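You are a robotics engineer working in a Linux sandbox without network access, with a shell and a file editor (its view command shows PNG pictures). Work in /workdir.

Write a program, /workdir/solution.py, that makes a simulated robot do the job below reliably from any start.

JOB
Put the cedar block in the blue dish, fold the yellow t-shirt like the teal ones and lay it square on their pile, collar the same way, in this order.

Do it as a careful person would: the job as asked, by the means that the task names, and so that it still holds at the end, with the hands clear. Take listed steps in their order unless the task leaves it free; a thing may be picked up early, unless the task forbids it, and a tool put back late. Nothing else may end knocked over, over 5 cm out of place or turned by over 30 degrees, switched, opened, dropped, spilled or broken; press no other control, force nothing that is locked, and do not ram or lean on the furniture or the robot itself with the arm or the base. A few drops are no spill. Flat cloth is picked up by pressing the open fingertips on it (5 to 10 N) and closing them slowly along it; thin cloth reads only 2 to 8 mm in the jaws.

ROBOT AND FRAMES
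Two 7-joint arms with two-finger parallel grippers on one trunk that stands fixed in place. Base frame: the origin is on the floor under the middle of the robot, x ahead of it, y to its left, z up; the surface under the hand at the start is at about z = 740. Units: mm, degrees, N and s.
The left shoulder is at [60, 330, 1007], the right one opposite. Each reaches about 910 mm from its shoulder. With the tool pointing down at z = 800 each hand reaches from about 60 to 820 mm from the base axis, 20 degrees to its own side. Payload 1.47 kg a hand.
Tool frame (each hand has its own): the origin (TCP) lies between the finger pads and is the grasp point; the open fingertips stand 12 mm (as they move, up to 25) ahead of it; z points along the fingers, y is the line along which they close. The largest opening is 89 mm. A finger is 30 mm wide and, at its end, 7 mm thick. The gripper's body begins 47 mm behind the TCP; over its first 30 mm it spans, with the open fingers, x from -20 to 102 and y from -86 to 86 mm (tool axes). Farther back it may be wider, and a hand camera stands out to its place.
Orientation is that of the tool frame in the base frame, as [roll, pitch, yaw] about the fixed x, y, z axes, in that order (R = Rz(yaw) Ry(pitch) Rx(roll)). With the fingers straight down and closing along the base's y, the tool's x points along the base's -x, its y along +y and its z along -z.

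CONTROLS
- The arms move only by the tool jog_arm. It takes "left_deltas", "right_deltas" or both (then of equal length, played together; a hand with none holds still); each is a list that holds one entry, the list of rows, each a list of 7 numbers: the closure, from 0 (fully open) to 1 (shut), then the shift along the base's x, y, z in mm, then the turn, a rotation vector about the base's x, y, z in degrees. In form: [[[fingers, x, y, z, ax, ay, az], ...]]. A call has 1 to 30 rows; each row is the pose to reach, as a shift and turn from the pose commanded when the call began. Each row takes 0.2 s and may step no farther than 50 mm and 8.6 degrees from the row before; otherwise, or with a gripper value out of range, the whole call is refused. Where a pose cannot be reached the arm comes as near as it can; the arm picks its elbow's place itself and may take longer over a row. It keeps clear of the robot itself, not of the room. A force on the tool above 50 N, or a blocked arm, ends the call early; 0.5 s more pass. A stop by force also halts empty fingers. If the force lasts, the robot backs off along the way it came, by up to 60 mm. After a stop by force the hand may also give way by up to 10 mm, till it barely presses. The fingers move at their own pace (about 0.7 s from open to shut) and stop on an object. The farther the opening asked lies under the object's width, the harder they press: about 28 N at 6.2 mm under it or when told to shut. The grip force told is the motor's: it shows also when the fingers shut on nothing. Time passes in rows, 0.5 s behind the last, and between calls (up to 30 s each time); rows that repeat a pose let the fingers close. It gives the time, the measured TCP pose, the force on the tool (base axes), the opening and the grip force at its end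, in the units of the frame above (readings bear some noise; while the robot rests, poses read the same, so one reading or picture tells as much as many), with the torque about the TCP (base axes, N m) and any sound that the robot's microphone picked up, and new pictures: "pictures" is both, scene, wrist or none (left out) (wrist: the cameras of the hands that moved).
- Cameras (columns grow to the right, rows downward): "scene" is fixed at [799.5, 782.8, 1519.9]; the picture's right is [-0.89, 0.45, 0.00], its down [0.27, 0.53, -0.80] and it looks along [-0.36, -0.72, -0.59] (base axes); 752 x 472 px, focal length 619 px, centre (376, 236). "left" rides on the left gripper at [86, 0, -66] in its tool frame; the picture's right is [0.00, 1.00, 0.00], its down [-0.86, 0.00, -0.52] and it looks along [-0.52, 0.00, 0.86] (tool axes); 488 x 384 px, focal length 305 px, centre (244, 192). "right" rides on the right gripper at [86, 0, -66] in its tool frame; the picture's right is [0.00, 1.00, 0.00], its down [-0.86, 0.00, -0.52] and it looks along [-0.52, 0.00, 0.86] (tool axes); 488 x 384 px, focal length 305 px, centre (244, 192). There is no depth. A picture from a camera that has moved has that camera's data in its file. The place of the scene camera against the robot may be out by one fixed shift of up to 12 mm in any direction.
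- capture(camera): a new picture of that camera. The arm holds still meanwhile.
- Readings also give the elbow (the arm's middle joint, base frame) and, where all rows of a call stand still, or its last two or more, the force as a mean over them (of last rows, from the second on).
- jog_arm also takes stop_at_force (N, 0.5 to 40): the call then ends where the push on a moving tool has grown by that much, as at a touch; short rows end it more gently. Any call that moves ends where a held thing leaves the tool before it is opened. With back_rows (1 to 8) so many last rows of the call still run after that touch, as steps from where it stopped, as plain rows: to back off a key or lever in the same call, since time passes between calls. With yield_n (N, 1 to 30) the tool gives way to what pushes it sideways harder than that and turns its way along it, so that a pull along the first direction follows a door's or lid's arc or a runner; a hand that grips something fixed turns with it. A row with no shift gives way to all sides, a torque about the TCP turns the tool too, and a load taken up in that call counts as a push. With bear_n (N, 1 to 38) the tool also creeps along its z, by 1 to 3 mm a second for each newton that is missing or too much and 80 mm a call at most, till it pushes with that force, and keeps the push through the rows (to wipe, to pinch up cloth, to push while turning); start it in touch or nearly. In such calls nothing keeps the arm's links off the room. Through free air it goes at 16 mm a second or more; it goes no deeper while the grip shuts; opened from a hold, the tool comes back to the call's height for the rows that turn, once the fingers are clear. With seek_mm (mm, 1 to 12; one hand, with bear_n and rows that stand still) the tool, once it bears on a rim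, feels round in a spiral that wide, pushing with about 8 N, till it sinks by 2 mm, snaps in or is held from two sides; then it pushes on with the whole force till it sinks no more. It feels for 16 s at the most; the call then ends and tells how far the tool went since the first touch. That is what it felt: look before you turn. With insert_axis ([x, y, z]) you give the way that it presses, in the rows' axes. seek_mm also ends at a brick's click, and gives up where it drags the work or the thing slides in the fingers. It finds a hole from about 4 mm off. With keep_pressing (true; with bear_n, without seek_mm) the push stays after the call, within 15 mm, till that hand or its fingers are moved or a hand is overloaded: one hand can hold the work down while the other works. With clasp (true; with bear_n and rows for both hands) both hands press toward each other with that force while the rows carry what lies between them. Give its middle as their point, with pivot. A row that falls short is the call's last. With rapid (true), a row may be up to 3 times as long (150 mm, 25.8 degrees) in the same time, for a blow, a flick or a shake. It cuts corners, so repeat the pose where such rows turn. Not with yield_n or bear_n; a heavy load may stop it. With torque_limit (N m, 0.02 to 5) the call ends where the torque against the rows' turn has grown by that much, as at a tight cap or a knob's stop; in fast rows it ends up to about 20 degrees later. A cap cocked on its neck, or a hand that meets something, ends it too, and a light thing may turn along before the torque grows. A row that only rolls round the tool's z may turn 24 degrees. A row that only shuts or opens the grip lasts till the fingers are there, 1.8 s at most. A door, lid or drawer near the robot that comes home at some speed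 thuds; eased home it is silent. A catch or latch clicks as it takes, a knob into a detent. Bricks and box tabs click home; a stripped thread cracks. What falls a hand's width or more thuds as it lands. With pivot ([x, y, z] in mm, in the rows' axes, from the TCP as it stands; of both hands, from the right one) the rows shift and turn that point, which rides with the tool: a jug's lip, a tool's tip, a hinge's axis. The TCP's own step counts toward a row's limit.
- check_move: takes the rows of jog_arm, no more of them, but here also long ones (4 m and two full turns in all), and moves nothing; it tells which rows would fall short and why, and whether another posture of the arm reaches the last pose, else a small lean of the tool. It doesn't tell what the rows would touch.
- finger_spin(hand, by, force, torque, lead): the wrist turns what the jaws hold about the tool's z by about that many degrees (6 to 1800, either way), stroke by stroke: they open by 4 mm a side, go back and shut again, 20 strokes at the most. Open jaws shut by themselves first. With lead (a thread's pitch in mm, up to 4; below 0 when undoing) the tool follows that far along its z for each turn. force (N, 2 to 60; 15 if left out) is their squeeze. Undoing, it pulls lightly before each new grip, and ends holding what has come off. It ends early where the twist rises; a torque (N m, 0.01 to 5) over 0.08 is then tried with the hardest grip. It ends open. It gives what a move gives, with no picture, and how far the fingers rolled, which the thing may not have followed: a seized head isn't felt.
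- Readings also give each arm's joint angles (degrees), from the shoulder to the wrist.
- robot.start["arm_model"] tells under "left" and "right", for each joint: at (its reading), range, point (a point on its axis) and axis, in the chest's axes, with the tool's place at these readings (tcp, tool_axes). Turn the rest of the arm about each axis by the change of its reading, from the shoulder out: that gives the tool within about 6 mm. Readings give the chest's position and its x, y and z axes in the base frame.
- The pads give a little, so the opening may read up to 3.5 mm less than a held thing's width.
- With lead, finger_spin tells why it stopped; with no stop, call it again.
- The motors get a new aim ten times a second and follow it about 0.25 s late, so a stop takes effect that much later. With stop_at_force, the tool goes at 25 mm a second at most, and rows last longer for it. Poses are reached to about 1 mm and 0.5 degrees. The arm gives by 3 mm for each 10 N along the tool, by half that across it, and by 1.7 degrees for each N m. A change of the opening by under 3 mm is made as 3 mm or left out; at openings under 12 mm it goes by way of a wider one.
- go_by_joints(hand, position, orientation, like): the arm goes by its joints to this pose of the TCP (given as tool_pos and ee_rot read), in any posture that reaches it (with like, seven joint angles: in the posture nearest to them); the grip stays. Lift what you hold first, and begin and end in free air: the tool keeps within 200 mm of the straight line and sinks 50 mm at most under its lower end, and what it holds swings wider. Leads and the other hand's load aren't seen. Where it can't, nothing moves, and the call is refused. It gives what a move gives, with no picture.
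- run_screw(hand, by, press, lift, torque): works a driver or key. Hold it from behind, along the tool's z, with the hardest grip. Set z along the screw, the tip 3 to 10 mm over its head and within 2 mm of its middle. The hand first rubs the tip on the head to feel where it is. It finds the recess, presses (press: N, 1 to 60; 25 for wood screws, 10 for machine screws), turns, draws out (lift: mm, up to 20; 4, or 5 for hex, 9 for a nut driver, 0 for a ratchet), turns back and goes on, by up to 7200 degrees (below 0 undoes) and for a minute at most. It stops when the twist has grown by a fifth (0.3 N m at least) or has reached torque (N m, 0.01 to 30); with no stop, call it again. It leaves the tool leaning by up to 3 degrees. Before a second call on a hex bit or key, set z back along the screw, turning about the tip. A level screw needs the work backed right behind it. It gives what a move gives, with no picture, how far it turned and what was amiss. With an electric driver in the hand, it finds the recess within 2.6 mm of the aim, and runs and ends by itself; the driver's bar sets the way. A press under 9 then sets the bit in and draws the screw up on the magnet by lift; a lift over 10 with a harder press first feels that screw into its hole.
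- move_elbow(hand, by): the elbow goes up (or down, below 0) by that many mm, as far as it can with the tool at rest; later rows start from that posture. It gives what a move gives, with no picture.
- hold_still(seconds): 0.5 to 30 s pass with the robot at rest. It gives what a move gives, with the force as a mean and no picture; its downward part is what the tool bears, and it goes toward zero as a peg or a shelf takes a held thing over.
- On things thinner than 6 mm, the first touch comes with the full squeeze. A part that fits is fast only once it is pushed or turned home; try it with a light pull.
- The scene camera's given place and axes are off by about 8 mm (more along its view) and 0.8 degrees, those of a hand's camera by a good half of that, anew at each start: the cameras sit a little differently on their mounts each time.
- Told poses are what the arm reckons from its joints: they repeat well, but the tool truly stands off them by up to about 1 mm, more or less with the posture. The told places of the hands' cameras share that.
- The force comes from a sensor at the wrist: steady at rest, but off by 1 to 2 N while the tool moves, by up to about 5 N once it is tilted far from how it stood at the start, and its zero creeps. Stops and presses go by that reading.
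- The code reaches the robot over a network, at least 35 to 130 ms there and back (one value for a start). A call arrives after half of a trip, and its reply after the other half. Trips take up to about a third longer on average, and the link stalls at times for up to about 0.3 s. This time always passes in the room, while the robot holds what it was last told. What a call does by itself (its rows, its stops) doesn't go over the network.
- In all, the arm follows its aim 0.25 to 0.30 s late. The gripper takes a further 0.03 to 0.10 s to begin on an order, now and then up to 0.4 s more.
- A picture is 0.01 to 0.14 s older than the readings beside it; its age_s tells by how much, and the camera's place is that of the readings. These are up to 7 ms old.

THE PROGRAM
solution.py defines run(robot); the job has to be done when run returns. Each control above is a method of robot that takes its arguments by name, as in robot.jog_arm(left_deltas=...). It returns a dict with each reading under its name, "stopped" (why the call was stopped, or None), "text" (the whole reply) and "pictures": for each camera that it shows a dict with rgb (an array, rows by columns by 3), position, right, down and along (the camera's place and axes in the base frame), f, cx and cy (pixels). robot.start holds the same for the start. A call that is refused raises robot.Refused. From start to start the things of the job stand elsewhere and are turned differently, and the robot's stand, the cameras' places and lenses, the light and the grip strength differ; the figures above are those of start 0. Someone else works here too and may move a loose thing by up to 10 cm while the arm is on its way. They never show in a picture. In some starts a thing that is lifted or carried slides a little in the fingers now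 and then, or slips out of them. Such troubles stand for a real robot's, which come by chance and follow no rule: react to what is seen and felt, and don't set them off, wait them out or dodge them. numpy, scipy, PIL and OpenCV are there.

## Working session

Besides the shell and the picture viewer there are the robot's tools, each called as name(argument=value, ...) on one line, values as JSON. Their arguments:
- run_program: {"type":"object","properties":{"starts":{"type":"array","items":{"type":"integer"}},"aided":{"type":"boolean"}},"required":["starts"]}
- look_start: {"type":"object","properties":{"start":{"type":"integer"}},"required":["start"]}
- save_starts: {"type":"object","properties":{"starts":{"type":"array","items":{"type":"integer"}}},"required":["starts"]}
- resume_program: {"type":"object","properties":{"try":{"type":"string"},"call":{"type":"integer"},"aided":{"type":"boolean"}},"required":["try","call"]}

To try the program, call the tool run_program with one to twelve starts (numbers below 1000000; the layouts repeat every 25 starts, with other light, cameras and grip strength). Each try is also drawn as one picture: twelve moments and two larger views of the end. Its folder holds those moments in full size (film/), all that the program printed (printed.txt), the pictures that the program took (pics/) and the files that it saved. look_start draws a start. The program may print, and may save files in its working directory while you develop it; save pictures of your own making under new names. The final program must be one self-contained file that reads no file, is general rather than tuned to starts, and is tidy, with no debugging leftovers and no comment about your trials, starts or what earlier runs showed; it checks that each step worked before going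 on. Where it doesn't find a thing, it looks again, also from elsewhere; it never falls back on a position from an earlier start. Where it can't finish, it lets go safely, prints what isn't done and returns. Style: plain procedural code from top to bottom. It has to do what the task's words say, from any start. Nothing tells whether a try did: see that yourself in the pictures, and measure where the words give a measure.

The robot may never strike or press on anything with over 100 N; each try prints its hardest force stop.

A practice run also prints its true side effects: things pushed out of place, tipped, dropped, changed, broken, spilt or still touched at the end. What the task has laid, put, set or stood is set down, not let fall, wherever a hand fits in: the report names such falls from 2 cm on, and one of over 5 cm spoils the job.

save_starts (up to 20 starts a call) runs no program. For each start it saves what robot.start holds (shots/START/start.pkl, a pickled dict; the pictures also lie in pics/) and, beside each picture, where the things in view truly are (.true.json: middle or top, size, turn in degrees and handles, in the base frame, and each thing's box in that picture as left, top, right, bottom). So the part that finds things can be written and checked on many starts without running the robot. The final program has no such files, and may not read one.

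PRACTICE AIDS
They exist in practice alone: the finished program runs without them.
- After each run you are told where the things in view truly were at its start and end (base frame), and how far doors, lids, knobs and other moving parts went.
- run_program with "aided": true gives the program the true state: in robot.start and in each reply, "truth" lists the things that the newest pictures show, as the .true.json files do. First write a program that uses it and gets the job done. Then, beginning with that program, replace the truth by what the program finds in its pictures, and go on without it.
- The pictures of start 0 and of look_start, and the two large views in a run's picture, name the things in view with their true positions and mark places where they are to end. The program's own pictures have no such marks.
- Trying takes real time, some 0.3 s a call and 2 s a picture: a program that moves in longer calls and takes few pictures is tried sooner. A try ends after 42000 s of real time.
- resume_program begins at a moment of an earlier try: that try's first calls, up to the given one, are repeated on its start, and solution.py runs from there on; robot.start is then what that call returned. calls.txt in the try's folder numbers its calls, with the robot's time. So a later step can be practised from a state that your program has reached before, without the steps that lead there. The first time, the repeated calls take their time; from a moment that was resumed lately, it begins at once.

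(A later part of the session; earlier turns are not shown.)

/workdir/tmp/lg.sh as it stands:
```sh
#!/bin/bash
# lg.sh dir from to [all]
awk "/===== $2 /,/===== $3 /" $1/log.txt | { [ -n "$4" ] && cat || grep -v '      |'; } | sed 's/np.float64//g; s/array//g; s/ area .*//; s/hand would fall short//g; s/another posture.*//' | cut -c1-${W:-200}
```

View /workdir/tmp/a.png

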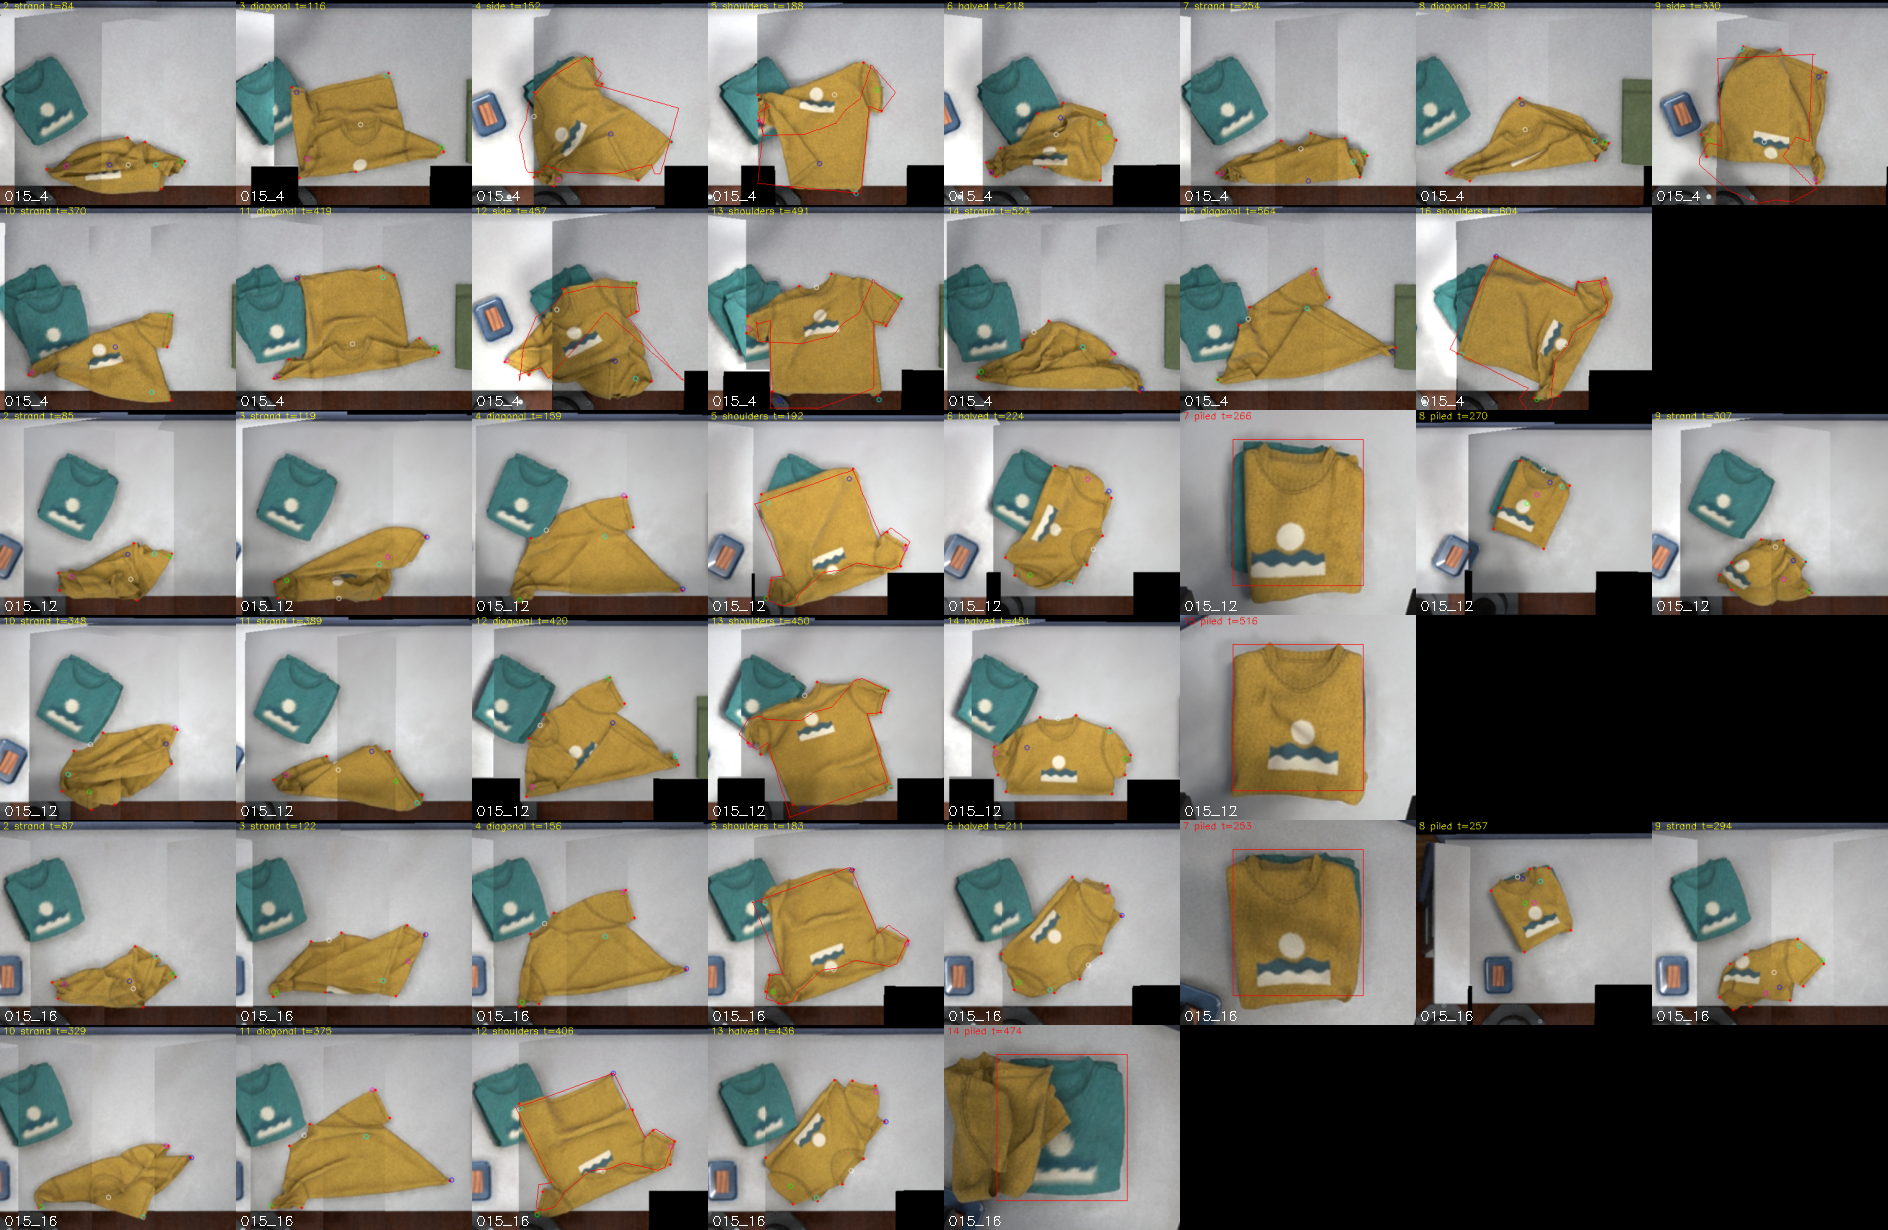

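View /workdir/tmp/b.png

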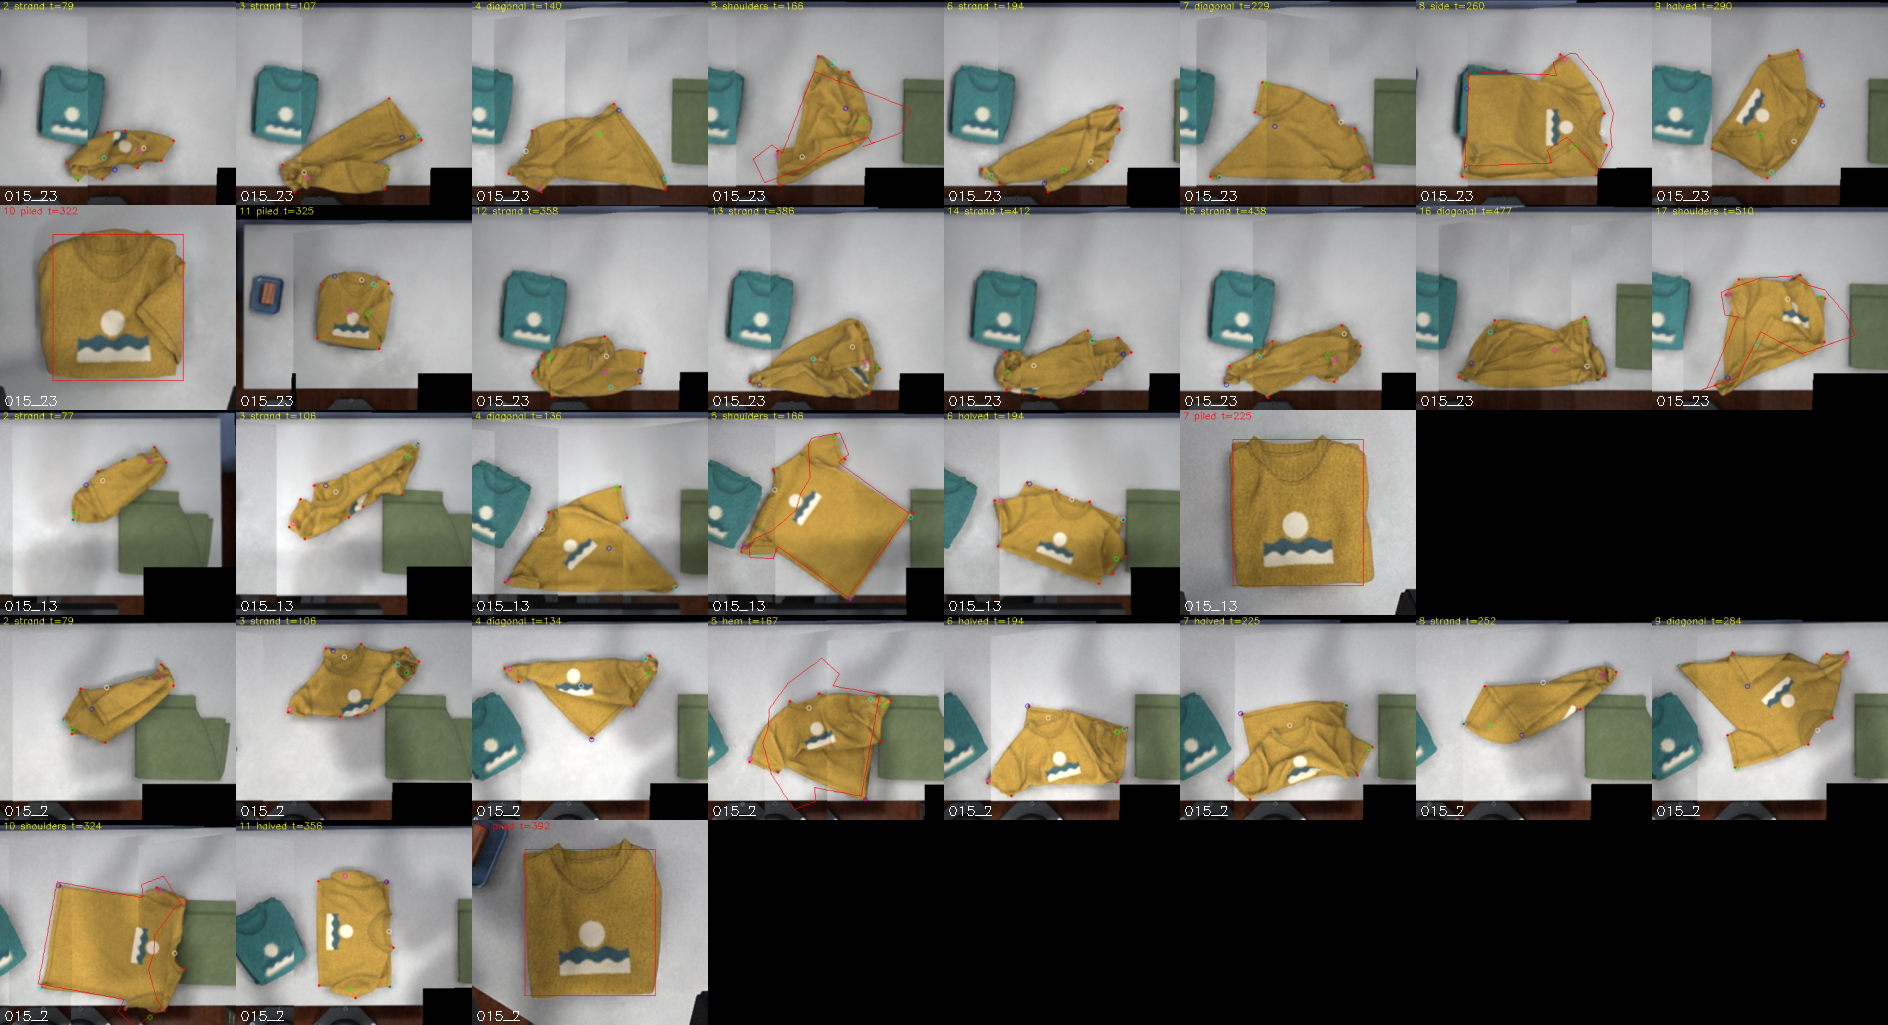

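```bash
cd /workdir; grep " pile (" runs/015_start4/log.txt | sed 's/array//;s/np.float64//' | cut -c1-80; W=215 tmp/lg.sh runs/015_start4 8 10 all | grep -v "print\|pick " | sed 's/ q\[[^]]*\]//g' | head -70
```

```text
 48.2 pile (([ 582.00584269, -246.21194291]), (31.899499846560985))
 84.9 pile (([ 576.23110636, -238.24759321]), (32.28941997893426))
254.0 pile (([ 576.75475581, -239.06573428]), (32.25380790122625))
289.0 pile (([ 575.9252225 , -237.45767985]), (32.27424086058244))
419.6 pile (([ 527.115447  , -284.77788718]), (15.961321165356651))
524.9 pile (([ 530.13406366, -288.05206735]), (12.755752030593499))
289.0 ===== 8 ['heap', 'strand', 'diagonal', 'side', 'shoulders', 'halved', 'strand', 'diagonal']
289.0 apex [ 594. -536.] 194 {1: (0.0), -1: (4500.0)}
294.5       | l [397, 78, 1296] w88.4 f[0, 0, 0] r [618, -379, 1040] w88.8 f[0, 0, -1]  W5420
296.8       | l [567, 93, 1040] w88.4 f[0, 0, 0] r [618, -379, 1040] w88.8 f[0, 0, -1]  W5425
296.8 check 3 every row is in reach
296.8 side cost 208 drop 387 [([ 65., 136.]), ([453., 153.])] ((167.64732877303894), ([ 520., -420.]), 90, 1, (396.5684591045973))
296.8 check 11 every row is in reach
296.8 pinch {'left': (([ 355., -324.]), -46, (2.)), 'right': (([ 570., -540.]), -47, (0.))}
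300.4       | l [355, -324, 768] w40.0 f[0, 0, 0] r [569, -540, 768] w40.0 f[0, 0, 0]  W5443
310.2       | l [356, -325, 767] w6.4 f[-1, 0, 6] r [570, -542, 768] w4.0 f[-1, 0, 7]  W5737
310.2 plan 167.65 [ 520. -420.] 90 1 396.57
315.6       | l [368, -13, 1184] w4.4 f[0, 0, 0] r [667, -34, 1182] w4.0 f[1, -1, -3]  W5865
318.2       | l [329, -12, 1187] w4.4 f[3, 0, 0] r [705, -35, 1184] w3.6 f[-2, -1, -3] stopped in row 6 (left hand): the force on the tool changed by as mu
318.2 taut 306 383 413 True
322.3       | l [334, -411, 780] w4.4 f[2, 0, 1] r [708, -431, 780] w4.0 f[-1, 0, -1]  W6044
324.2       | l [331, -396, 844] w45.2 f[0, 0, 1] r [708, -444, 846] w45.6 f[1, 0, -1]  W6085
328.6       | l [397, 184, 1298] w88.8 f[0, 0, 0] r [396, -227, 1297] w88.8 f[0, 0, -2]  W6097
330.7       | l [396, 39, 1296] w88.8 f[0, 0, 0] r [397, -427, 1297] w88.8 f[0, 0, -2]  W6105
330.7 ===== 9 ['heap', 'strand', 'diagonal', 'side', 'shoulders', 'halved', 'strand', 'diagonal', 'side']
330.7 fit 0.79 [ 65. 136.] [453. 153.] 0
330.7 waist [ 503. -281.] {1: (144.24729908775993), -1: 170}
334.8       | l [568, 566, 1040] w88.8 f[0, 0, 0] r [397, -427, 1297] w88.8 f[0, 0, -2]  W6117
336.5       | l [568, 566, 1040] w88.8 f[0, 0, 0] r [612, -232, 1040] w88.8 f[0, 1, -2]  W6122
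336.5 pinch {'right': (([ 339., -423.]), -13, (-2.))}
339.3       | l [568, 566, 1040] w88.8 f[0, 0, 0] r [338, -424, 768] w39.6 f[0, 0, 0]  W6142
347.1       | l [568, 566, 1040] w88.8 f[0, 0, 0] r [340, -424, 766] w6.4 f[0, 1, 6]  W6365
347.1 plan 0.03 [ 360. -240.] -80 1 645.0
352.4       | l [568, 566, 1040] w88.8 f[0, 0, 0] r [459, -862, 1324] w6.4 f[-2, 0, -1]  W6488
357.7       | l [568, 566, 1040] w88.8 f[0, 0, 0] r [358, -240, 821] w4.0 f[0, 0, -1]  W6620
359.7       | l [568, 566, 1040] w88.8 f[0, 0, 0] r [359, -240, 892] w45.2 f[0, 0, 0]  W6656
364.3       | l [395, 42, 1297] w88.8 f[0, 0, 0] r [396, -501, 1296] w88.8 f[0, 0, -2]  W6670
366.7       | l [397, 40, 1296] w88.8 f[0, 0, 0] r [397, -700, 1298] w88.8 f[0, 0, -2]  W6677
370.6       | l [396, 109, 1297] w88.8 f[0, 0, 0] r [396, -301, 1296] w88.8 f[0, 0, -2]  W6687
370.6 ===== 10 ['heap', 'strand', 'diagonal', 'side', 'shoulders', 'halved', 'strand', 'diagonal', 'side', 'strand']
```

```bash
cd /workdir; W=330 tmp/lg.sh runs/015_start16 13 14 all | grep -v "print\|pick " | head -40; grep -A8 SHORT runs/015_start16/log.txt | cut -c1-200 | head -30;  W=250 tmp/lg.sh runs/015_start16 6 7 all | grep -v "print\|pick " | head -40
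```

```text
436.8 ===== 13 ['heap', 'strand', 'strand', 'diagonal', 'shoulders', 'halved', 'piled', 'strand', 'strand', 'diagonal', 'shoulders', 'halved']
436.8 chest [1. 1. 1.]
436.8 halved 229.91 [np.True_, np.True_]
439.6       | l [447, 41, 1297] w88.7 f[0, -1, 0] q[9, -13, 32, 85, -16, 79, 41] r [618, -379, 1039] w88.4 f[0, 0, 0] q[-3, 8, -2, 98, 0, 64, 0]  W6445
441.2       | l [567, 93, 1040] w88.7 f[0, 0, 1] q[4, 8, 23, 98, -4, 64, 3] r [618, -379, 1040] w88.7 f[0, 0, 0] q[-3, 8, -2, 98, 0, 64, 0]  W6450
441.2 drape way 32 -1 ['right', 'left'] [ 56. 211.]
441.2 check 17 every row is in reach
441.2 pinch {'right': (([ 449., -329.]), -120, (0.)), 'left': (([ 556., -217.]), -113, 24)}
445.5       | l [556, -218, 814] w39.7 f[0, 0, 0] q[25, 67, 37, 51, -13, 60, -68] r [449, -328, 769] w39.7 f[0, 0, 2] q[-1, 8, 1, 146, 0, 26, 120]  W6474
449.4       | l [556, -218, 774] w39.7 f[0, 1, 2] q[25, 70, 36, 52, -13, 56, -69] r [449, -328, 770] w39.7 f[0, 0, 1] q[-1, 8, 1, 146, 0, 26, 120] stopped in row 16 (left hand): the force on the tool changed by as much as was asked; the commanded pose now lies on the row's line, as far along as the tool got W6568
451.2       | l [550, -216, 773] w3.5 f[1, 0, 5] q[24, 69, 36, 56, -13, 54, -68] r [454, -330, 770] w6.1 f[-1, 1, 7] q[-1, 9, 1, 145, -1, 26, 120]  W6630
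457.9       | l [584, -188, 1169] w2.9 f[0, 0, 0] q[50, 35, 2, 50, -30, 66, 85] r [732, -184, 1169] w4.9 f[0, 0, -1] q[4, 31, 15, 50, -10, 76, 0]  W6788
460.4       | l [606, -193, 1174] w2.9 f[0, 0, 0] q[58, 39, -14, 46, -21, 62, 105] r [744, -144, 1173] w4.9 f[0, 0, 0] q[6, 32, 18, 50, -11, 71, -16]  W6846
464.2       | l [557, -49, 1002] w2.9 f[1, 0, 0] q[57, 30, -15, 76, -17, 75, 90] r [698, -8, 1019] w4.3 f[-1, 0, 0] q[1, 64, 84, 45, -72, 93, 11]  W6936
464.2 SHORT 7 of 19 288 time_s: 464.2
left_tool_pos: [556.7, -49.3, 1002.5]
left_ee_rot: [179.9, -23.9, 42.4]
left_contact_force: [0.7, 0.0, 0.3]
left_wrist_torque: [-0.02, 0.0, 0.01]
left_grip_width: 2.9
left_grasp_force: 27.1
left_joint angles: [56.7, 29.6, -15.3, 75.5, -17.0, 74.6, 90.2]
left_elbow: [175.1, 180.0, 1236.
465.7       | l [558, -50, 999] w2.9 f[0, 0, 0] q[57, 30, -15, 75, -17, 75, 90] r [695, -1, 1005] w4.3 f[0, 0, -1] q[2, 72, 101, 45, -89, 99, 13] stopped in row 3 (left hand): the arm was blocked (arm near the other arm); the commanded pose is now the measured one W6977
467.7       | l [547, -60, 1065] w44.7 f[0, 0, 0] q[57, 31, -15, 62, -16, 86, 88] r [690, -6, 1076] w44.4 f[0, 0, -1] q[2, 66, 101, 42, -87, 100, 11]  W7021
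470.5       | l [567, 566, 1040] w44.7 f[0, 0, 0] q[3, 9, -30, 98, 6, 64, -4] r [689, -5, 1077] w44.4 f[0, 0, 0] q[2, 66, 101, 42, -87, 100, 11]  W7030
472.3       | l [568, 567, 1040] w44.7 f[0, 0, 0] q[3, 9, -30, 98, 6, 64, -4] r [629, -169, 1129] w88.4 f[0, 0, 0] q[-48, 72, 121, 98, -84, 92, 35]  W7034
474.2       | l [568, 567, 1040] w44.7 f[0, 0, 0] q[3, 9, -30, 98, 6, 64, -4] r [628, -330, 1129] w88.4 f[0, 1, 0] q[-64, 79, 127, 100, -82, 94, 20]  W7039
474.2 ===== 14 packet
464.2 SHORT 7 of 19 288 time_s: 464.2
left_tool_pos: [556.7, -49.3, 1002.5]
left_ee_rot: [179.9, -23.9, 42.4]
left_contact_force: [0.7, 0.0, 0.3]
left_wrist_torque: [-0.02, 0.0, 0.01]
left_grip_width: 2.9
left_grasp_force: 27.1
left_joint angles: [56.7, 29.6, -15.3, 75.5, -17.0, 74.6, 90.2]
left_elbow: [175.1, 180.0, 1236.
211.1 ===== 6 ['heap', 'strand', 'strand', 'diagonal', 'shoulders', 'halved']
211.1 chest [1. 1. 1.]
211.1 halved 232.63 [np.True_, np.False_]
214.8       | l [446, 40, 1297] w88.7 f[0, 0, 0] q[12, -12, 30, 84, -17, 80, 42] r [618, -378, 1040] w88.7 f[0, 0, 0] q[-3, 8, -2, 98, 0, 64, 0]  W2963
216.6       | l [568, 93, 1040] w88.7 f[0, 0, 0] q[6, 9, 20, 98, -3, 64, 2] r [618, -379, 1041] w88.7 f[0, 0, 0] q[-4, 8, -2, 98, 0, 64, 0]  W2968
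216.6 drape way 50 -1 ['right', 'left'] [ 74. 214.]
216.6 check 17 left : row 14, 15, 16 (row 14: the arm would meet the other arm; short by 10.0 mm and 0.0 degrees; 
216.6 check 17 left : row 15, 16 (row 15: the arm would meet the other arm; short by 114.0 mm and 0.0 degrees; 
216.6 check 17 every row is in reach
216.6 pinch {'right': (([ 453., -312.]), -117, (0.)), 'left': (([ 554., -213.]), -113, 24)}
221.2       | l [552, -215, 813] w40.3 f[0, 0, 0] q[23, 66, 38, 55, -13, 58, -68] r [454, -312, 769] w40.0 f[0, 0, 3] q[0, 9, 3, 145, -1, 27, 121]  W3001
224.9       | l [553, -215, 774] w40.3 f[0, 0, 0] q[24, 69, 37, 55, -13, 54, -69] r [454, -312, 769] w40.0 f[0, 0, 2] q[0, 9, 3, 145, -1, 27, 121] stopped in row 15 (left hand): the force on the tool changed by as much as was asked; the commanded pos
226.8       | l [546, -215, 772] w4.1 f[1, -1, 5] q[23, 67, 37, 60, -13, 51, -68] r [460, -314, 770] w7.2 f[-1, 0, 7] q[0, 10, 2, 144, -1, 26, 120]  W3191
233.6       | l [589, -183, 1168] w2.9 f[0, 0, -1] q[43, 32, 8, 54, -18, 61, 82] r [718, -192, 1167] w6.4 f[0, 0, -1] q[-6, 31, 20, 52, 10, 79, -14]  W3382
235.7       | l [608, -190, 1174] w2.9 f[0, 0, 0] q[49, 38, 0, 44, -24, 64, 105] r [730, -155, 1173] w6.1 f[0, 0, -1] q[-4, 33, 23, 50, 6, 75, -32]  W3440
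240.4       | l [634, -252, 819] w2.9 f[0, 0, 0] q[51, 68, -3, 46, -28, 40, 119] r [761, -211, 820] w6.4 f[0, 1, 1] q[-3, 64, 18, 47, 2, 71, -37]  W3599
243.3       | l [614, -247, 882] w45.2 f[0, 0, 0] q[52, 57, -4, 57, -29, 41, 119] r [762, -222, 887] w45.2 f[0, 0, 0] q[-5, 58, 18, 47, 2, 75, -37]  W3663
245.2       | l [614, -247, 961] w45.2 f[0, 0, 0] q[52, 54, -2, 50, -26, 51, 114] r [763, -222, 960] w45.2 f[0, 0, 0] q[-5, 52, 19, 47, 3, 77, -36]  W3667
249.1       | l [568, 566, 1040] w45.2 f[0, 0, 0] q[-1, 9, -26, 98, 4, 64, -3] r [762, -222, 960] w45.2 f[0, 0, 0] q[-5, 52, 19, 47, 3, 77, -36]  W3676
251.0       | l [568, 566, 1040] w45.2 f[0, 0, 0] q[-1, 9, -26, 98, 4, 64, -3] r [628, -168, 1130] w88.7 f[0, 0, 0] q[-5, -1, 20, 103, 6, 47, -9]  W3680
253.4       | l [568, 566, 1040] w45.2 f[0, 0, 0] q[-1, 9, -26, 98, 4, 64, -3] r [628, -328, 1129] w88.7 f[0, 0, 0] q[-13, -4, 9, 106, 18, 51, -33]  W3687
253.4 on pile off [-19.   2.  10.  -7.] out [ 9.  7. 11.  2.] [-89.   7.   1.] {'turn': 0.12, 'coll': 0.37, 'edge': 0.86, 'size': 0.49, 'stic': 0.72, 'gaps': 0.0, 'pile': 0.0, 'lump': 0.62}
253.4 ===== 7 packet
```

```bash
cd /workdir; ls; ls dev; wc -l dev/core.py; nproc
```

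```text
dev
pics
runs
shots
sim
solution.py
start0
tmp
build.py
core.py
core_r12.py
core_r13.py
core_r14.py
core_r15.py
core_v1.py
core_v2.py
e1.py
e2.py
e3.py
e4.py
e5.py
ed.py
hooks.py
lib0.py
lib1.py
lib2.py
mock.py
mv.py
p1.py
p2.py
see.py
1274 dev/core.py
2
```

```bash
cd /workdir; sed -n 1,420p dev/core.py
```

```text
"""Put the cedar block in the blue dish, then fold the yellow t-shirt and lay it on the teal pile.

The shirt is opened by hanging it from its corners until it lies flat with the chest up. It is then
folded in half, and its sides are folded under as it is draped on the pile. The hand cameras look at
it after every step, and what they show decides the next one. Units: mm, degrees, N.
"""
import cv2
import numpy as np
from scipy import ndimage as ndi
from scipy.spatial.transform import Rotation as Rot

HANDS = ("left", "right")
SHOULDER = {"left": np.array([60.0, 330, 1007]), "right": np.array([60.0, -330, 1007])}
WRIST_RANGE = (230, 636)  # distances from the shoulder that the wrist can keep
CAMERA = np.array([86.0, 0, -66])  # place of a hand's camera in the tool frame
CAMERA_DIP = 31  # angle between that camera's view and the fingers
TABLE = 740.0
OPEN, PINCH_GAP = 89.0, 40.0
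SWEEP = 75  # hanging cloth is drawn this far sideways as it touches down, so that its end trails behind
BLOCK, DISH, FOLDED = (70, 40), (130, 100), (236, 210)
CELL = 2.0  # the table is mapped from above on this grid
GRID = np.stack(np.meshgrid(np.arange(140, 1080, CELL), np.arange(-1400, 760, CELL), indexing="ij"), -1)

# Lowest hue, highest hue, least saturation and least brightness, with the table taken as white.
CEDAR, YELLOW, TEAL = (5, 31, .33, .3), (31, 60, .3, .12), (150, 196, .25, .1)
BLUE, OTHER = (200, 226, .2, .1), (60, 260, .18, .1)

# The t-shirt's pattern, measured down from the top of its collar and out from its centre line.
HALF_WIDTH, PRINT_DEPTH, FOLD_DEPTH, SIDE_FOLD, COLLAR_PINCH, DIAGONAL = 167, 196, 233, 105, 56, 530
MIRROR = np.array([1, -1])
SHOULDER_SEAM, CUFF, HEM = np.array([(46, 150), (138, 248), (472, HALF_WIDTH)])
CORNERS = {"shoulder": SHOULDER_SEAM, "cuff": CUFF, "hem": HEM}
WAIST = np.array([FOLD_DEPTH, HALF_WIDTH - 20])
HALF = np.array([(8, 0), (0, 56), SHOULDER_SEAM, CUFF, (202, 208), (190, HALF_WIDTH), HEM])
OUTLINE = np.vstack([HALF, HALF[:0:-1] * MIRROR])
RIM = np.vstack([np.linspace(p, q, 1 + int(np.hypot(*(p - q)) / 30), endpoint=False) for p, q in zip(OUTLINE, np.roll(OUTLINE, -1, axis=0))])
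MIDDLE = np.array([250, 0])
SHEET = np.vstack([MIDDLE + share * (RIM - MIDDLE) for share in np.arange(1, 11) / 10])
MOST_STEPS = 16

# The hands' way over the pile that folds both sides of the shirt under: offset toward the held side, and height.
DRAPE = [(25, 370), (25, 350), (-141, 193), (-141, 183), (-25, 95), (51, 40), (89, 14)]

arms = {}  # the robot, and each hand's pose, opening and camera corrections
room = {}  # what is known of the table and the things on it
exec(open("/workdir/dev/hooks.py").read()) #H


# ---------------------------------------------------------------- geometry

def unit(degrees):
    return np.stack([np.cos(np.radians(degrees)), np.sin(np.radians(degrees))], -1)


def azimuth(v):
    return np.degrees(np.arctan2(v[..., 1], v[..., 0]))


def length(v):
    return np.linalg.norm(v, axis=-1)


def wrap(degrees, period=360):
    return (degrees + period / 2) % period - period / 2


def shifted(origin, heading, ahead, left=0):
    """The point so far ahead of and to the left of origin, as seen along heading."""
    return origin + np.asarray(ahead)[..., None] * unit(heading) + np.asarray(left)[..., None] * unit(heading + 90)


def local(points, origin, heading):
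    """How far points lie ahead of and to the left of origin."""
    return (points - origin) @ unit(heading), (points - origin) @ unit(heading + 90)


def attitude(yaw, tilt=0):
    """Fingers down with the camera toward yaw, their tips swung that way by tilt."""
    return Rot.from_euler("xyz", [180, -tilt, yaw], degrees=True)


def fingertips(gap):
    """How far the fingertips stand ahead of the TCP."""
    return 25 - 13 * (gap / OPEN) ** 2


def overreach(offset, axis):
    """By how much the wrist leaves its range with the TCP at offset from the shoulder and the tool along axis."""
    d = offset - 247 * axis
    along = (d * axis).sum(-1)
    wrist = np.hypot(along, np.sqrt(np.maximum((d * d).sum(-1) - along ** 2, 0)) - 76)
    return np.maximum(0, np.maximum(wrist - WRIST_RANGE[1], WRIST_RANGE[0] - wrist))


def within_reach(hand, point, rot):
    """The orientation nearest to rot, leaning from or toward the shoulder, in which the hand reaches point."""
    offset = point - SHOULDER[hand]
    if overreach(offset, rot.apply([0, 0, 1])) == 0:
        return rot
    leans = np.arange(-40, 100)
    turns = Rot.from_rotvec(np.outer(leans, [*unit(azimuth(offset) - 90), 0]), degrees=True)
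    return turns[int(np.argmin(100 * overreach(offset, turns.apply(rot.apply([0, 0, 1]))) + abs(leans)))] * rot


def pinch_table():
    """Best yaw, tilt and cost of a pinch with level fingertips, by distance (cm) and wanted yaw (5 degrees).

    Angles count from the direction away from the shoulder.
    """
    yaw, tilt = (a.ravel() for a in np.meshgrid(np.arange(-140, 141, 5.), np.arange(-24, 57, 2.)))
    axis = np.column_stack([unit(yaw) * np.sin(np.radians(tilt))[:, None], -np.cos(np.radians(tilt))])
    askew = wrap(yaw - np.arange(0, 360, 5)[:, None])
    table = []
    for distance in range(0, 1000, 10):
        miss = overreach(np.array([distance, 0, TABLE + 20 - SHOULDER["left"][2]]), axis)
        cost = (askew / 12) ** 2 + (tilt / 10) ** 2 + (yaw / 80) ** 4 + np.where(miss > 0, 1000 + 10 * miss, 0)
        table.append(np.column_stack([yaw[cost.argmin(1)], tilt[cost.argmin(1)], cost.min(1)]))
    return np.array(table)


PINCHES = pinch_table()


def pinch_pose(hand, xy, yaw, either_way=True):
    """Yaw, tilt and cost of a pinch at xy that comes nearest to the wanted yaw or, if allowed, to its opposite."""
    offset = xy - SHOULDER[hand][:2]
    twist = wrap(yaw - azimuth(offset), 180 if either_way else 360)
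    best = PINCHES[np.minimum(np.ceil(length(offset) / 10), 99).astype(int), np.round(twist / 5).astype(int) % 72]
    return best[..., 0] + azimuth(offset), best[..., 1], best[..., 2]


# ---------------------------------------------------------------- moving

def note(reply):
    for hand in HANDS:
        if hand + "_tool_pos" in reply:
            arms[hand].update(at=np.array(reply[hand + "_tool_pos"], float), width=reply[hand + "_grip_width"],
                              rot=Rot.from_euler("xyz", reply[hand + "_ee_rot"], degrees=True), joints=reply[hand + "_joint angles"])
    heard(reply) #D
    return reply


def pose(hand):
    return arms[hand]["at"], arms[hand]["rot"], arms[hand]["gap"]


def deltas(rows):
    """Each hand's poses, given as (place, orientation, opening), in the form that the robot takes."""
    return {hand + "_deltas": [[[float(v) for v in (1 - gap / OPEN, *(place - arms[hand]["at"]),
                                                    *(rot * arms[hand]["rot"].inv()).as_rotvec(degrees=True))]
                                for place, rot, gap in poses]] for hand, poses in rows.items()}


def play(rows, **options):
    """One call of jog_arm."""
    reply = arms["robot"].jog_arm(**deltas(rows), **{"pictures": "none", **options})
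    for hand, poses in rows.items():
        arms[hand]["gap"] = poses[-1][2]
    return note(reply)


def can_reach(stops):
    """Tells whether the arms can go through stops, each a dict of the hands' poses, clear of each other."""
    try:
        text = arms["robot"].check_move(**deltas({h: [stop[h] for stop in stops] for h in stops[0]}))["text"]
    except arms["robot"].Refused as refusal:
        text = "fall short " + str(refusal) #D
        log("check", text) #D
        return False
    log("check", len(stops), text[:330].replace("\n", " ")) #D
    return "fall short" not in text


def between(start, goal, step):
    """Rows that take the hands from one stop to the next in a straight line, leaning where their reach asks for it."""
    def apart(a, b):
        return max(max(length(a[h][0] - b[h][0]) / step, np.degrees((a[h][1] * b[h][1].inv()).magnitude()) / 8.4) for h in goal)

    def part_way(hand, t):
        (at, rot, _), (to, end_rot, gap) = start[hand], goal[hand]
        place = at + t * (to - at)
        return place, within_reach(hand, place, Rot.from_rotvec(t * (end_rot * rot.inv()).as_rotvec()) * rot), gap
    count = int(np.ceil(max(1, apart(start, goal))))
    rows = [start]
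    for t in np.arange(1, count + 1) / count:
        row, last = {h: part_way(h, t) for h in goal}, rows[-1]
        parts = int(np.ceil(max(1, apart(last, row) - .01)))
        rows += [{h: (last[h][0] + s * (row[h][0] - last[h][0]), Rot.from_rotvec(s * (row[h][1] * last[h][1].inv()).as_rotvec()) * last[h][1],
                      row[h][2]) for h in goal} for s in np.arange(1, parts + 1) / parts]
    return rows[1:]


def move(stops, step=48, **options):
    """Go through stops, each a dict of the hands' poses. A stop that can't be reached is passed over."""
    hands = list(stops[0])
    while True:
        rows = []
        for number, stop in enumerate(stops):
            rows += [(number, row) for row in between(rows[-1][1] if rows else {h: pose(h) for h in hands}, stop, step)]
        sent = rows[:30]
        reply = play({h: [row[h] for _, row in sent] for h in hands}, **options)
        off = [max(length(row[h][0] - arms[h]["at"]) for h in hands) for _, row in sent]
        if reply["stopped"]:
            return reply
        if off[-1] < 12:
            stops = stops[rows[30][0]:] if len(rows) > 30 else []
        else:
            log("SHORT", np.argmin(off), "of", len(off), round(off[-1]), reply["text"][:300]) #D
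            stops = stops[sent[int(np.argmin(off))][0] + 1:]
        if not stops:
            return reply


def grip(hands, gap):
    play({h: [(*pose(h)[:2], gap)] * 2 for h in hands})


def touch_down(hand):
    """Lower the hand slowly until it meets something; tells whether it did."""
    at, rot, gap = pose(hand)
    for _ in range(2):
        at = arms[hand]["at"]
        if play({hand: [(at - [0, 0, 3 * k], rot, gap) for k in range(1, 31)]}, stop_at_force=3)["stopped"]:
            return True
    return False


def camera_pose(place, tilt, yaw=0):
    """The hand's pose that puts its camera at place, looking down and by tilt toward yaw."""
    rot = attitude(yaw, CAMERA_DIP + tilt)
    return np.array(place, float) - rot.apply(CAMERA), rot, OPEN


def rise():
    """Lift both hands well clear of the table."""
    if min(arms[h]["at"][2] for h in HANDS) < TABLE + 200:
        move([{h: (np.array([*at[:2], max(at[2], TABLE + 220)]), rot, gap) for h, (at, rot, gap) in zip(HANDS, map(pose, HANDS))}])


def make_ready(hand, bearing):
    """Put an arm into its upright posture, with the hand held out at this bearing from the shoulder."""
    place = np.array([*shifted(SHOULDER[hand][:2], bearing, 560), TABLE + 300])
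    try:
        note(arms["robot"].go_by_joints(hand=hand, position=place.tolist(), orientation=[180, -10, bearing], like=[bearing, 10, 0, 95, 0, 80, 0]))
    except arms["robot"].Refused as refusal:
        log("ready refused", refusal) #D
        move([{hand: (place, attitude(bearing, 10), arms[hand]["gap"])}])


def make_room_for(hand):
    rise()
    make_ready(HANDS[hand == "left"], -25 if hand == "left" else 25)


def take_turn(hand):
    make_room_for(hand)
    make_ready(hand, -25 if hand == "left" else 10)


def both_ready():
    rise()
    make_ready("right", -5)
    make_ready("left", -25)


# ---------------------------------------------------------------- seeing

def photos(stops):
    """Move, and take a picture with each hand that moved, corrected for its camera's colour cast and mount."""
    reply = move(stops + stops[-1:], pictures="wrist")
    shots = {}
    for hand in stops[0]:
        shot = dict(reply["pictures"].get(hand) or arms["robot"].capture(camera=hand)["pictures"][hand])
        keep(hand, shot, reply) #D
        rgb = cv2.GaussianBlur(shot["rgb"].astype("f4"), (0, 0), .6) + 1
        if "grey" not in arms[hand]:
            grey = rgb[rgb.min(2) > .68 * rgb.max(2)]
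            arms[hand]["grey"] = np.median(grey[grey.sum(1) >= np.percentile(grey.sum(1), 60)], axis=0)
        shot["rgb"] = rgb / arms[hand]["grey"]
        shot["position"] = shot["position"] + arms[hand]["mount"] @ np.array([shot["down"], shot["right"]])
        shots[hand] = shot
    return shots


def top_view(shots, z, grid=GRID):
    """Hue, saturation and brightness over the grid at height z; zero where nothing is seen."""
    view, best = np.zeros((*grid.shape[:2], 3), "f4"), np.zeros(grid.shape[:2])
    for shot in shots:
        ray = np.dstack([grid, np.full(best.shape, z)]) - shot["position"]
        depth = np.maximum(ray @ shot["along"], 1)
        u, v = (shot[c] - .5 + shot["f"] * (ray @ shot[axis]) / depth for c, axis in (("cx", "right"), ("cy", "down")))
        rows, columns = shot["rgb"].shape[:2]
        beside_fingers = (v < shot["cy"] + 44) | (abs(u - shot["cx"]) < 100)
        worth = np.minimum(np.minimum(u, columns - 1 - u), 8 * np.minimum(v, rows - 1 - v)) * beside_fingers
        view[worth > best] = cv2.remap(shot["rgb"], u.astype("f4"), v.astype("f4"), cv2.INTER_LINEAR)[worth > best]
        best = np.maximum(best, worth)
    return cv2.cvtColor(view, cv2.COLOR_RGB2HSV)


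def coloured(view, colour):
    return (view[..., 0] > colour[0]) & (view[..., 0] < colour[1]) & (view[..., 1] > colour[2]) & (view[..., 2] > colour[3])


def pale(view, saturation):
    return (view[..., 1] < saturation) & (view[..., 2] > .4)


def blobs(mask):
    """The few largest patches of a mask."""
    labels, _ = ndi.label(ndi.binary_opening(mask))
    return [labels == 1 + k for k in np.argsort(-np.bincount(labels.ravel())[1:])[:4]]


def patches(view, colour, margin=5):
    """The largest patches of a colour that lie at least margin inside the table's edge, with their holes filled."""
    mask = ndi.binary_opening(coloured(view, colour) & (room["inside"] > margin))
    return [ndi.binary_fill_holes(blob) for blob in blobs(ndi.binary_closing(mask, iterations=3))] or [mask]


def area(mask):
    return mask.sum() * CELL ** 2


def distance_from(mask):
    """A chart of the distance from a mask, negative inside it."""
    return (ndi.distance_transform_edt(~mask) - ndi.distance_transform_edt(mask)) * CELL


def at_points(chart, points):
    """The values of a chart over GRID at these points."""
    index = np.clip(np.round((points - GRID[0, 0]) / CELL).astype(int), 0, np.array(chart.shape) - 1)
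    return chart[index[..., 0], index[..., 1]]


def rectangle(mask):
    """Centre, direction of the long side, length and width of the least rectangle round a mask."""
    centre, size, angle = cv2.minAreaRect(GRID[mask].astype("f4"))
    return np.array(centre), angle + 90 * (size[1] > size[0]), max(size), min(size)


def find_box(shots, colour, z, sides, near=None):
    """Centre and direction of the thing of this colour that shows with about these sides; of several, the nearest."""
    found = []
    for mask in patches(top_view(shots, z), colour, 20):
        if area(mask) > .4 * sides[0] * sides[1]:
            centre, angle, long, short = rectangle(mask)
            log("box", colour[0], centre.round(), round(angle), round(long), round(short)) #D
            if abs(long - sides[0]) < 25 and abs(short - sides[1]) < 20:
                found.append((centre, angle))
    return min(found, key=lambda box: 0 if near is None else length(box[0] - near), default=None)


def find_print(view, garment, toward=None):
    """Centre of the print's white band, direction of the collar and the cloth's shear, if the print lies flat in view.

    The sun above the band tells where the collar is. It may be covered if toward gives that direction roughly.
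    """
    printed = pale(view, .28) & ndi.binary_erosion(garment, iterations=4)
    white = [GRID[b] for b in blobs(printed & (view[..., 2] > .7 * view[printed, 2].max(initial=0)))[:2] if area(b) > 600]
    if not white:
        return None
    band, *suns = sorted(white, key=lambda points: -np.trace(np.cov(points.T)))
    centre = band.mean(0)
    heading = azimuth(np.linalg.eigh(np.cov(band.T))[1][:, 0])
    log("print", centre.round(), round(wrap(heading), 1), "sun", [np.round(local(sun.mean(0), centre, heading)) for sun in suns], "band", np.ptp(local(band, centre, heading), axis=1).round(), toward) #D
    if np.ptp(local(band, centre, heading)[1]) < 88:
        return None
    for collar in (wrap(heading), wrap(heading + 180)):
        up, aside = local(suns[0].mean(0), centre, collar) if suns else (0, 0)
        if 36 < up < 66 and abs(aside) < 12:
            return centre, collar, aside / up
        if toward is not None and abs(wrap(collar - toward)) < 20:
            return centre, collar, 0
    return None


def corners(shirt):
    """The corners of the shirt's outline, each as (place, outward azimuth, sharpness); a straight edge would score 0.5."""
    disc = cv2.getStructuringElement(cv2.MORPH_ELLIPSE, (41, 41)).astype("f4")
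    sharp = (1 - cv2.filter2D(shirt.astype("f4"), -1, disc / disc.sum())) * shirt
    points, found = GRID[shirt], []
    while not found or sharp.max() > .58:
        place = GRID.reshape(-1, 2)[sharp.argmax()]
        found.append((place, azimuth(place - points[length(points - place) < 55].mean(0)), sharp.max()))
        sharp[length(GRID - place) < 55] = 0
    return found


def cover(shirt, origin, heading, ahead, left):
    """The share of a rectangle, given by its ranges ahead and to the left of origin, that the shirt covers."""
    return at_points(shirt, shifted(origin, heading, *np.meshgrid(np.linspace(*ahead, 15), np.linspace(*left, 15)))).mean()


# ---------------------------------------------------------------- the room

def unfold_arms():
    """Bring both arms into an elbow-up posture with the cameras in front."""
    for hand, place, like in (("left", [400, 480, 1100], [-15, -30, 0, 110, 0, 80, 0]),
                              ("right", [430, -380, 1130], [-5, -35, 0, 115, 0, 70, 0])):
        note(arms["robot"].go_by_joints(hand=hand, position=place, orientation=[180, 0, 0], like=like))


def calibrate_cameras():
    """Turn each camera about the vertical: how far the table seems to shift tells the error of its mount."""
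    yaws = (-35, 35)
    pairs = [photos([{"left": camera_pose([450, 220, 1350], 8, yaw), "right": camera_pose([450, -480, 1350], 8, yaw)}])
             for yaw in yaws]
    for hand in HANDS:
        views = [top_view([pair[hand]], TABLE) for pair in pairs]
        both = ndi.binary_erosion((views[0][..., 2] > 0) & (views[1][..., 2] > 0), iterations=16)
        window = ndi.gaussian_filter(both.astype("f4"), 6)
        charts = [ndi.gaussian_laplace(view[..., 2], 2) * window for view in views]
        match = cv2.matchTemplate(np.pad(charts[1], 12), charts[0], cv2.TM_CCORR)
        shift = (np.array(np.unravel_index(ndi.zoom(match, 97 / 25).argmax(), (97, 97))) / 4 - 12) * CELL
        turned = [np.column_stack([unit(yaw), unit(yaw + 90)]) for yaw in yaws]
        arms[hand]["mount"] = np.linalg.solve(turned[1] - turned[0], shift)
        log("mount", hand, arms[hand]["mount"].round(1)) #D


def overview(y, x=None, apart=410):
```

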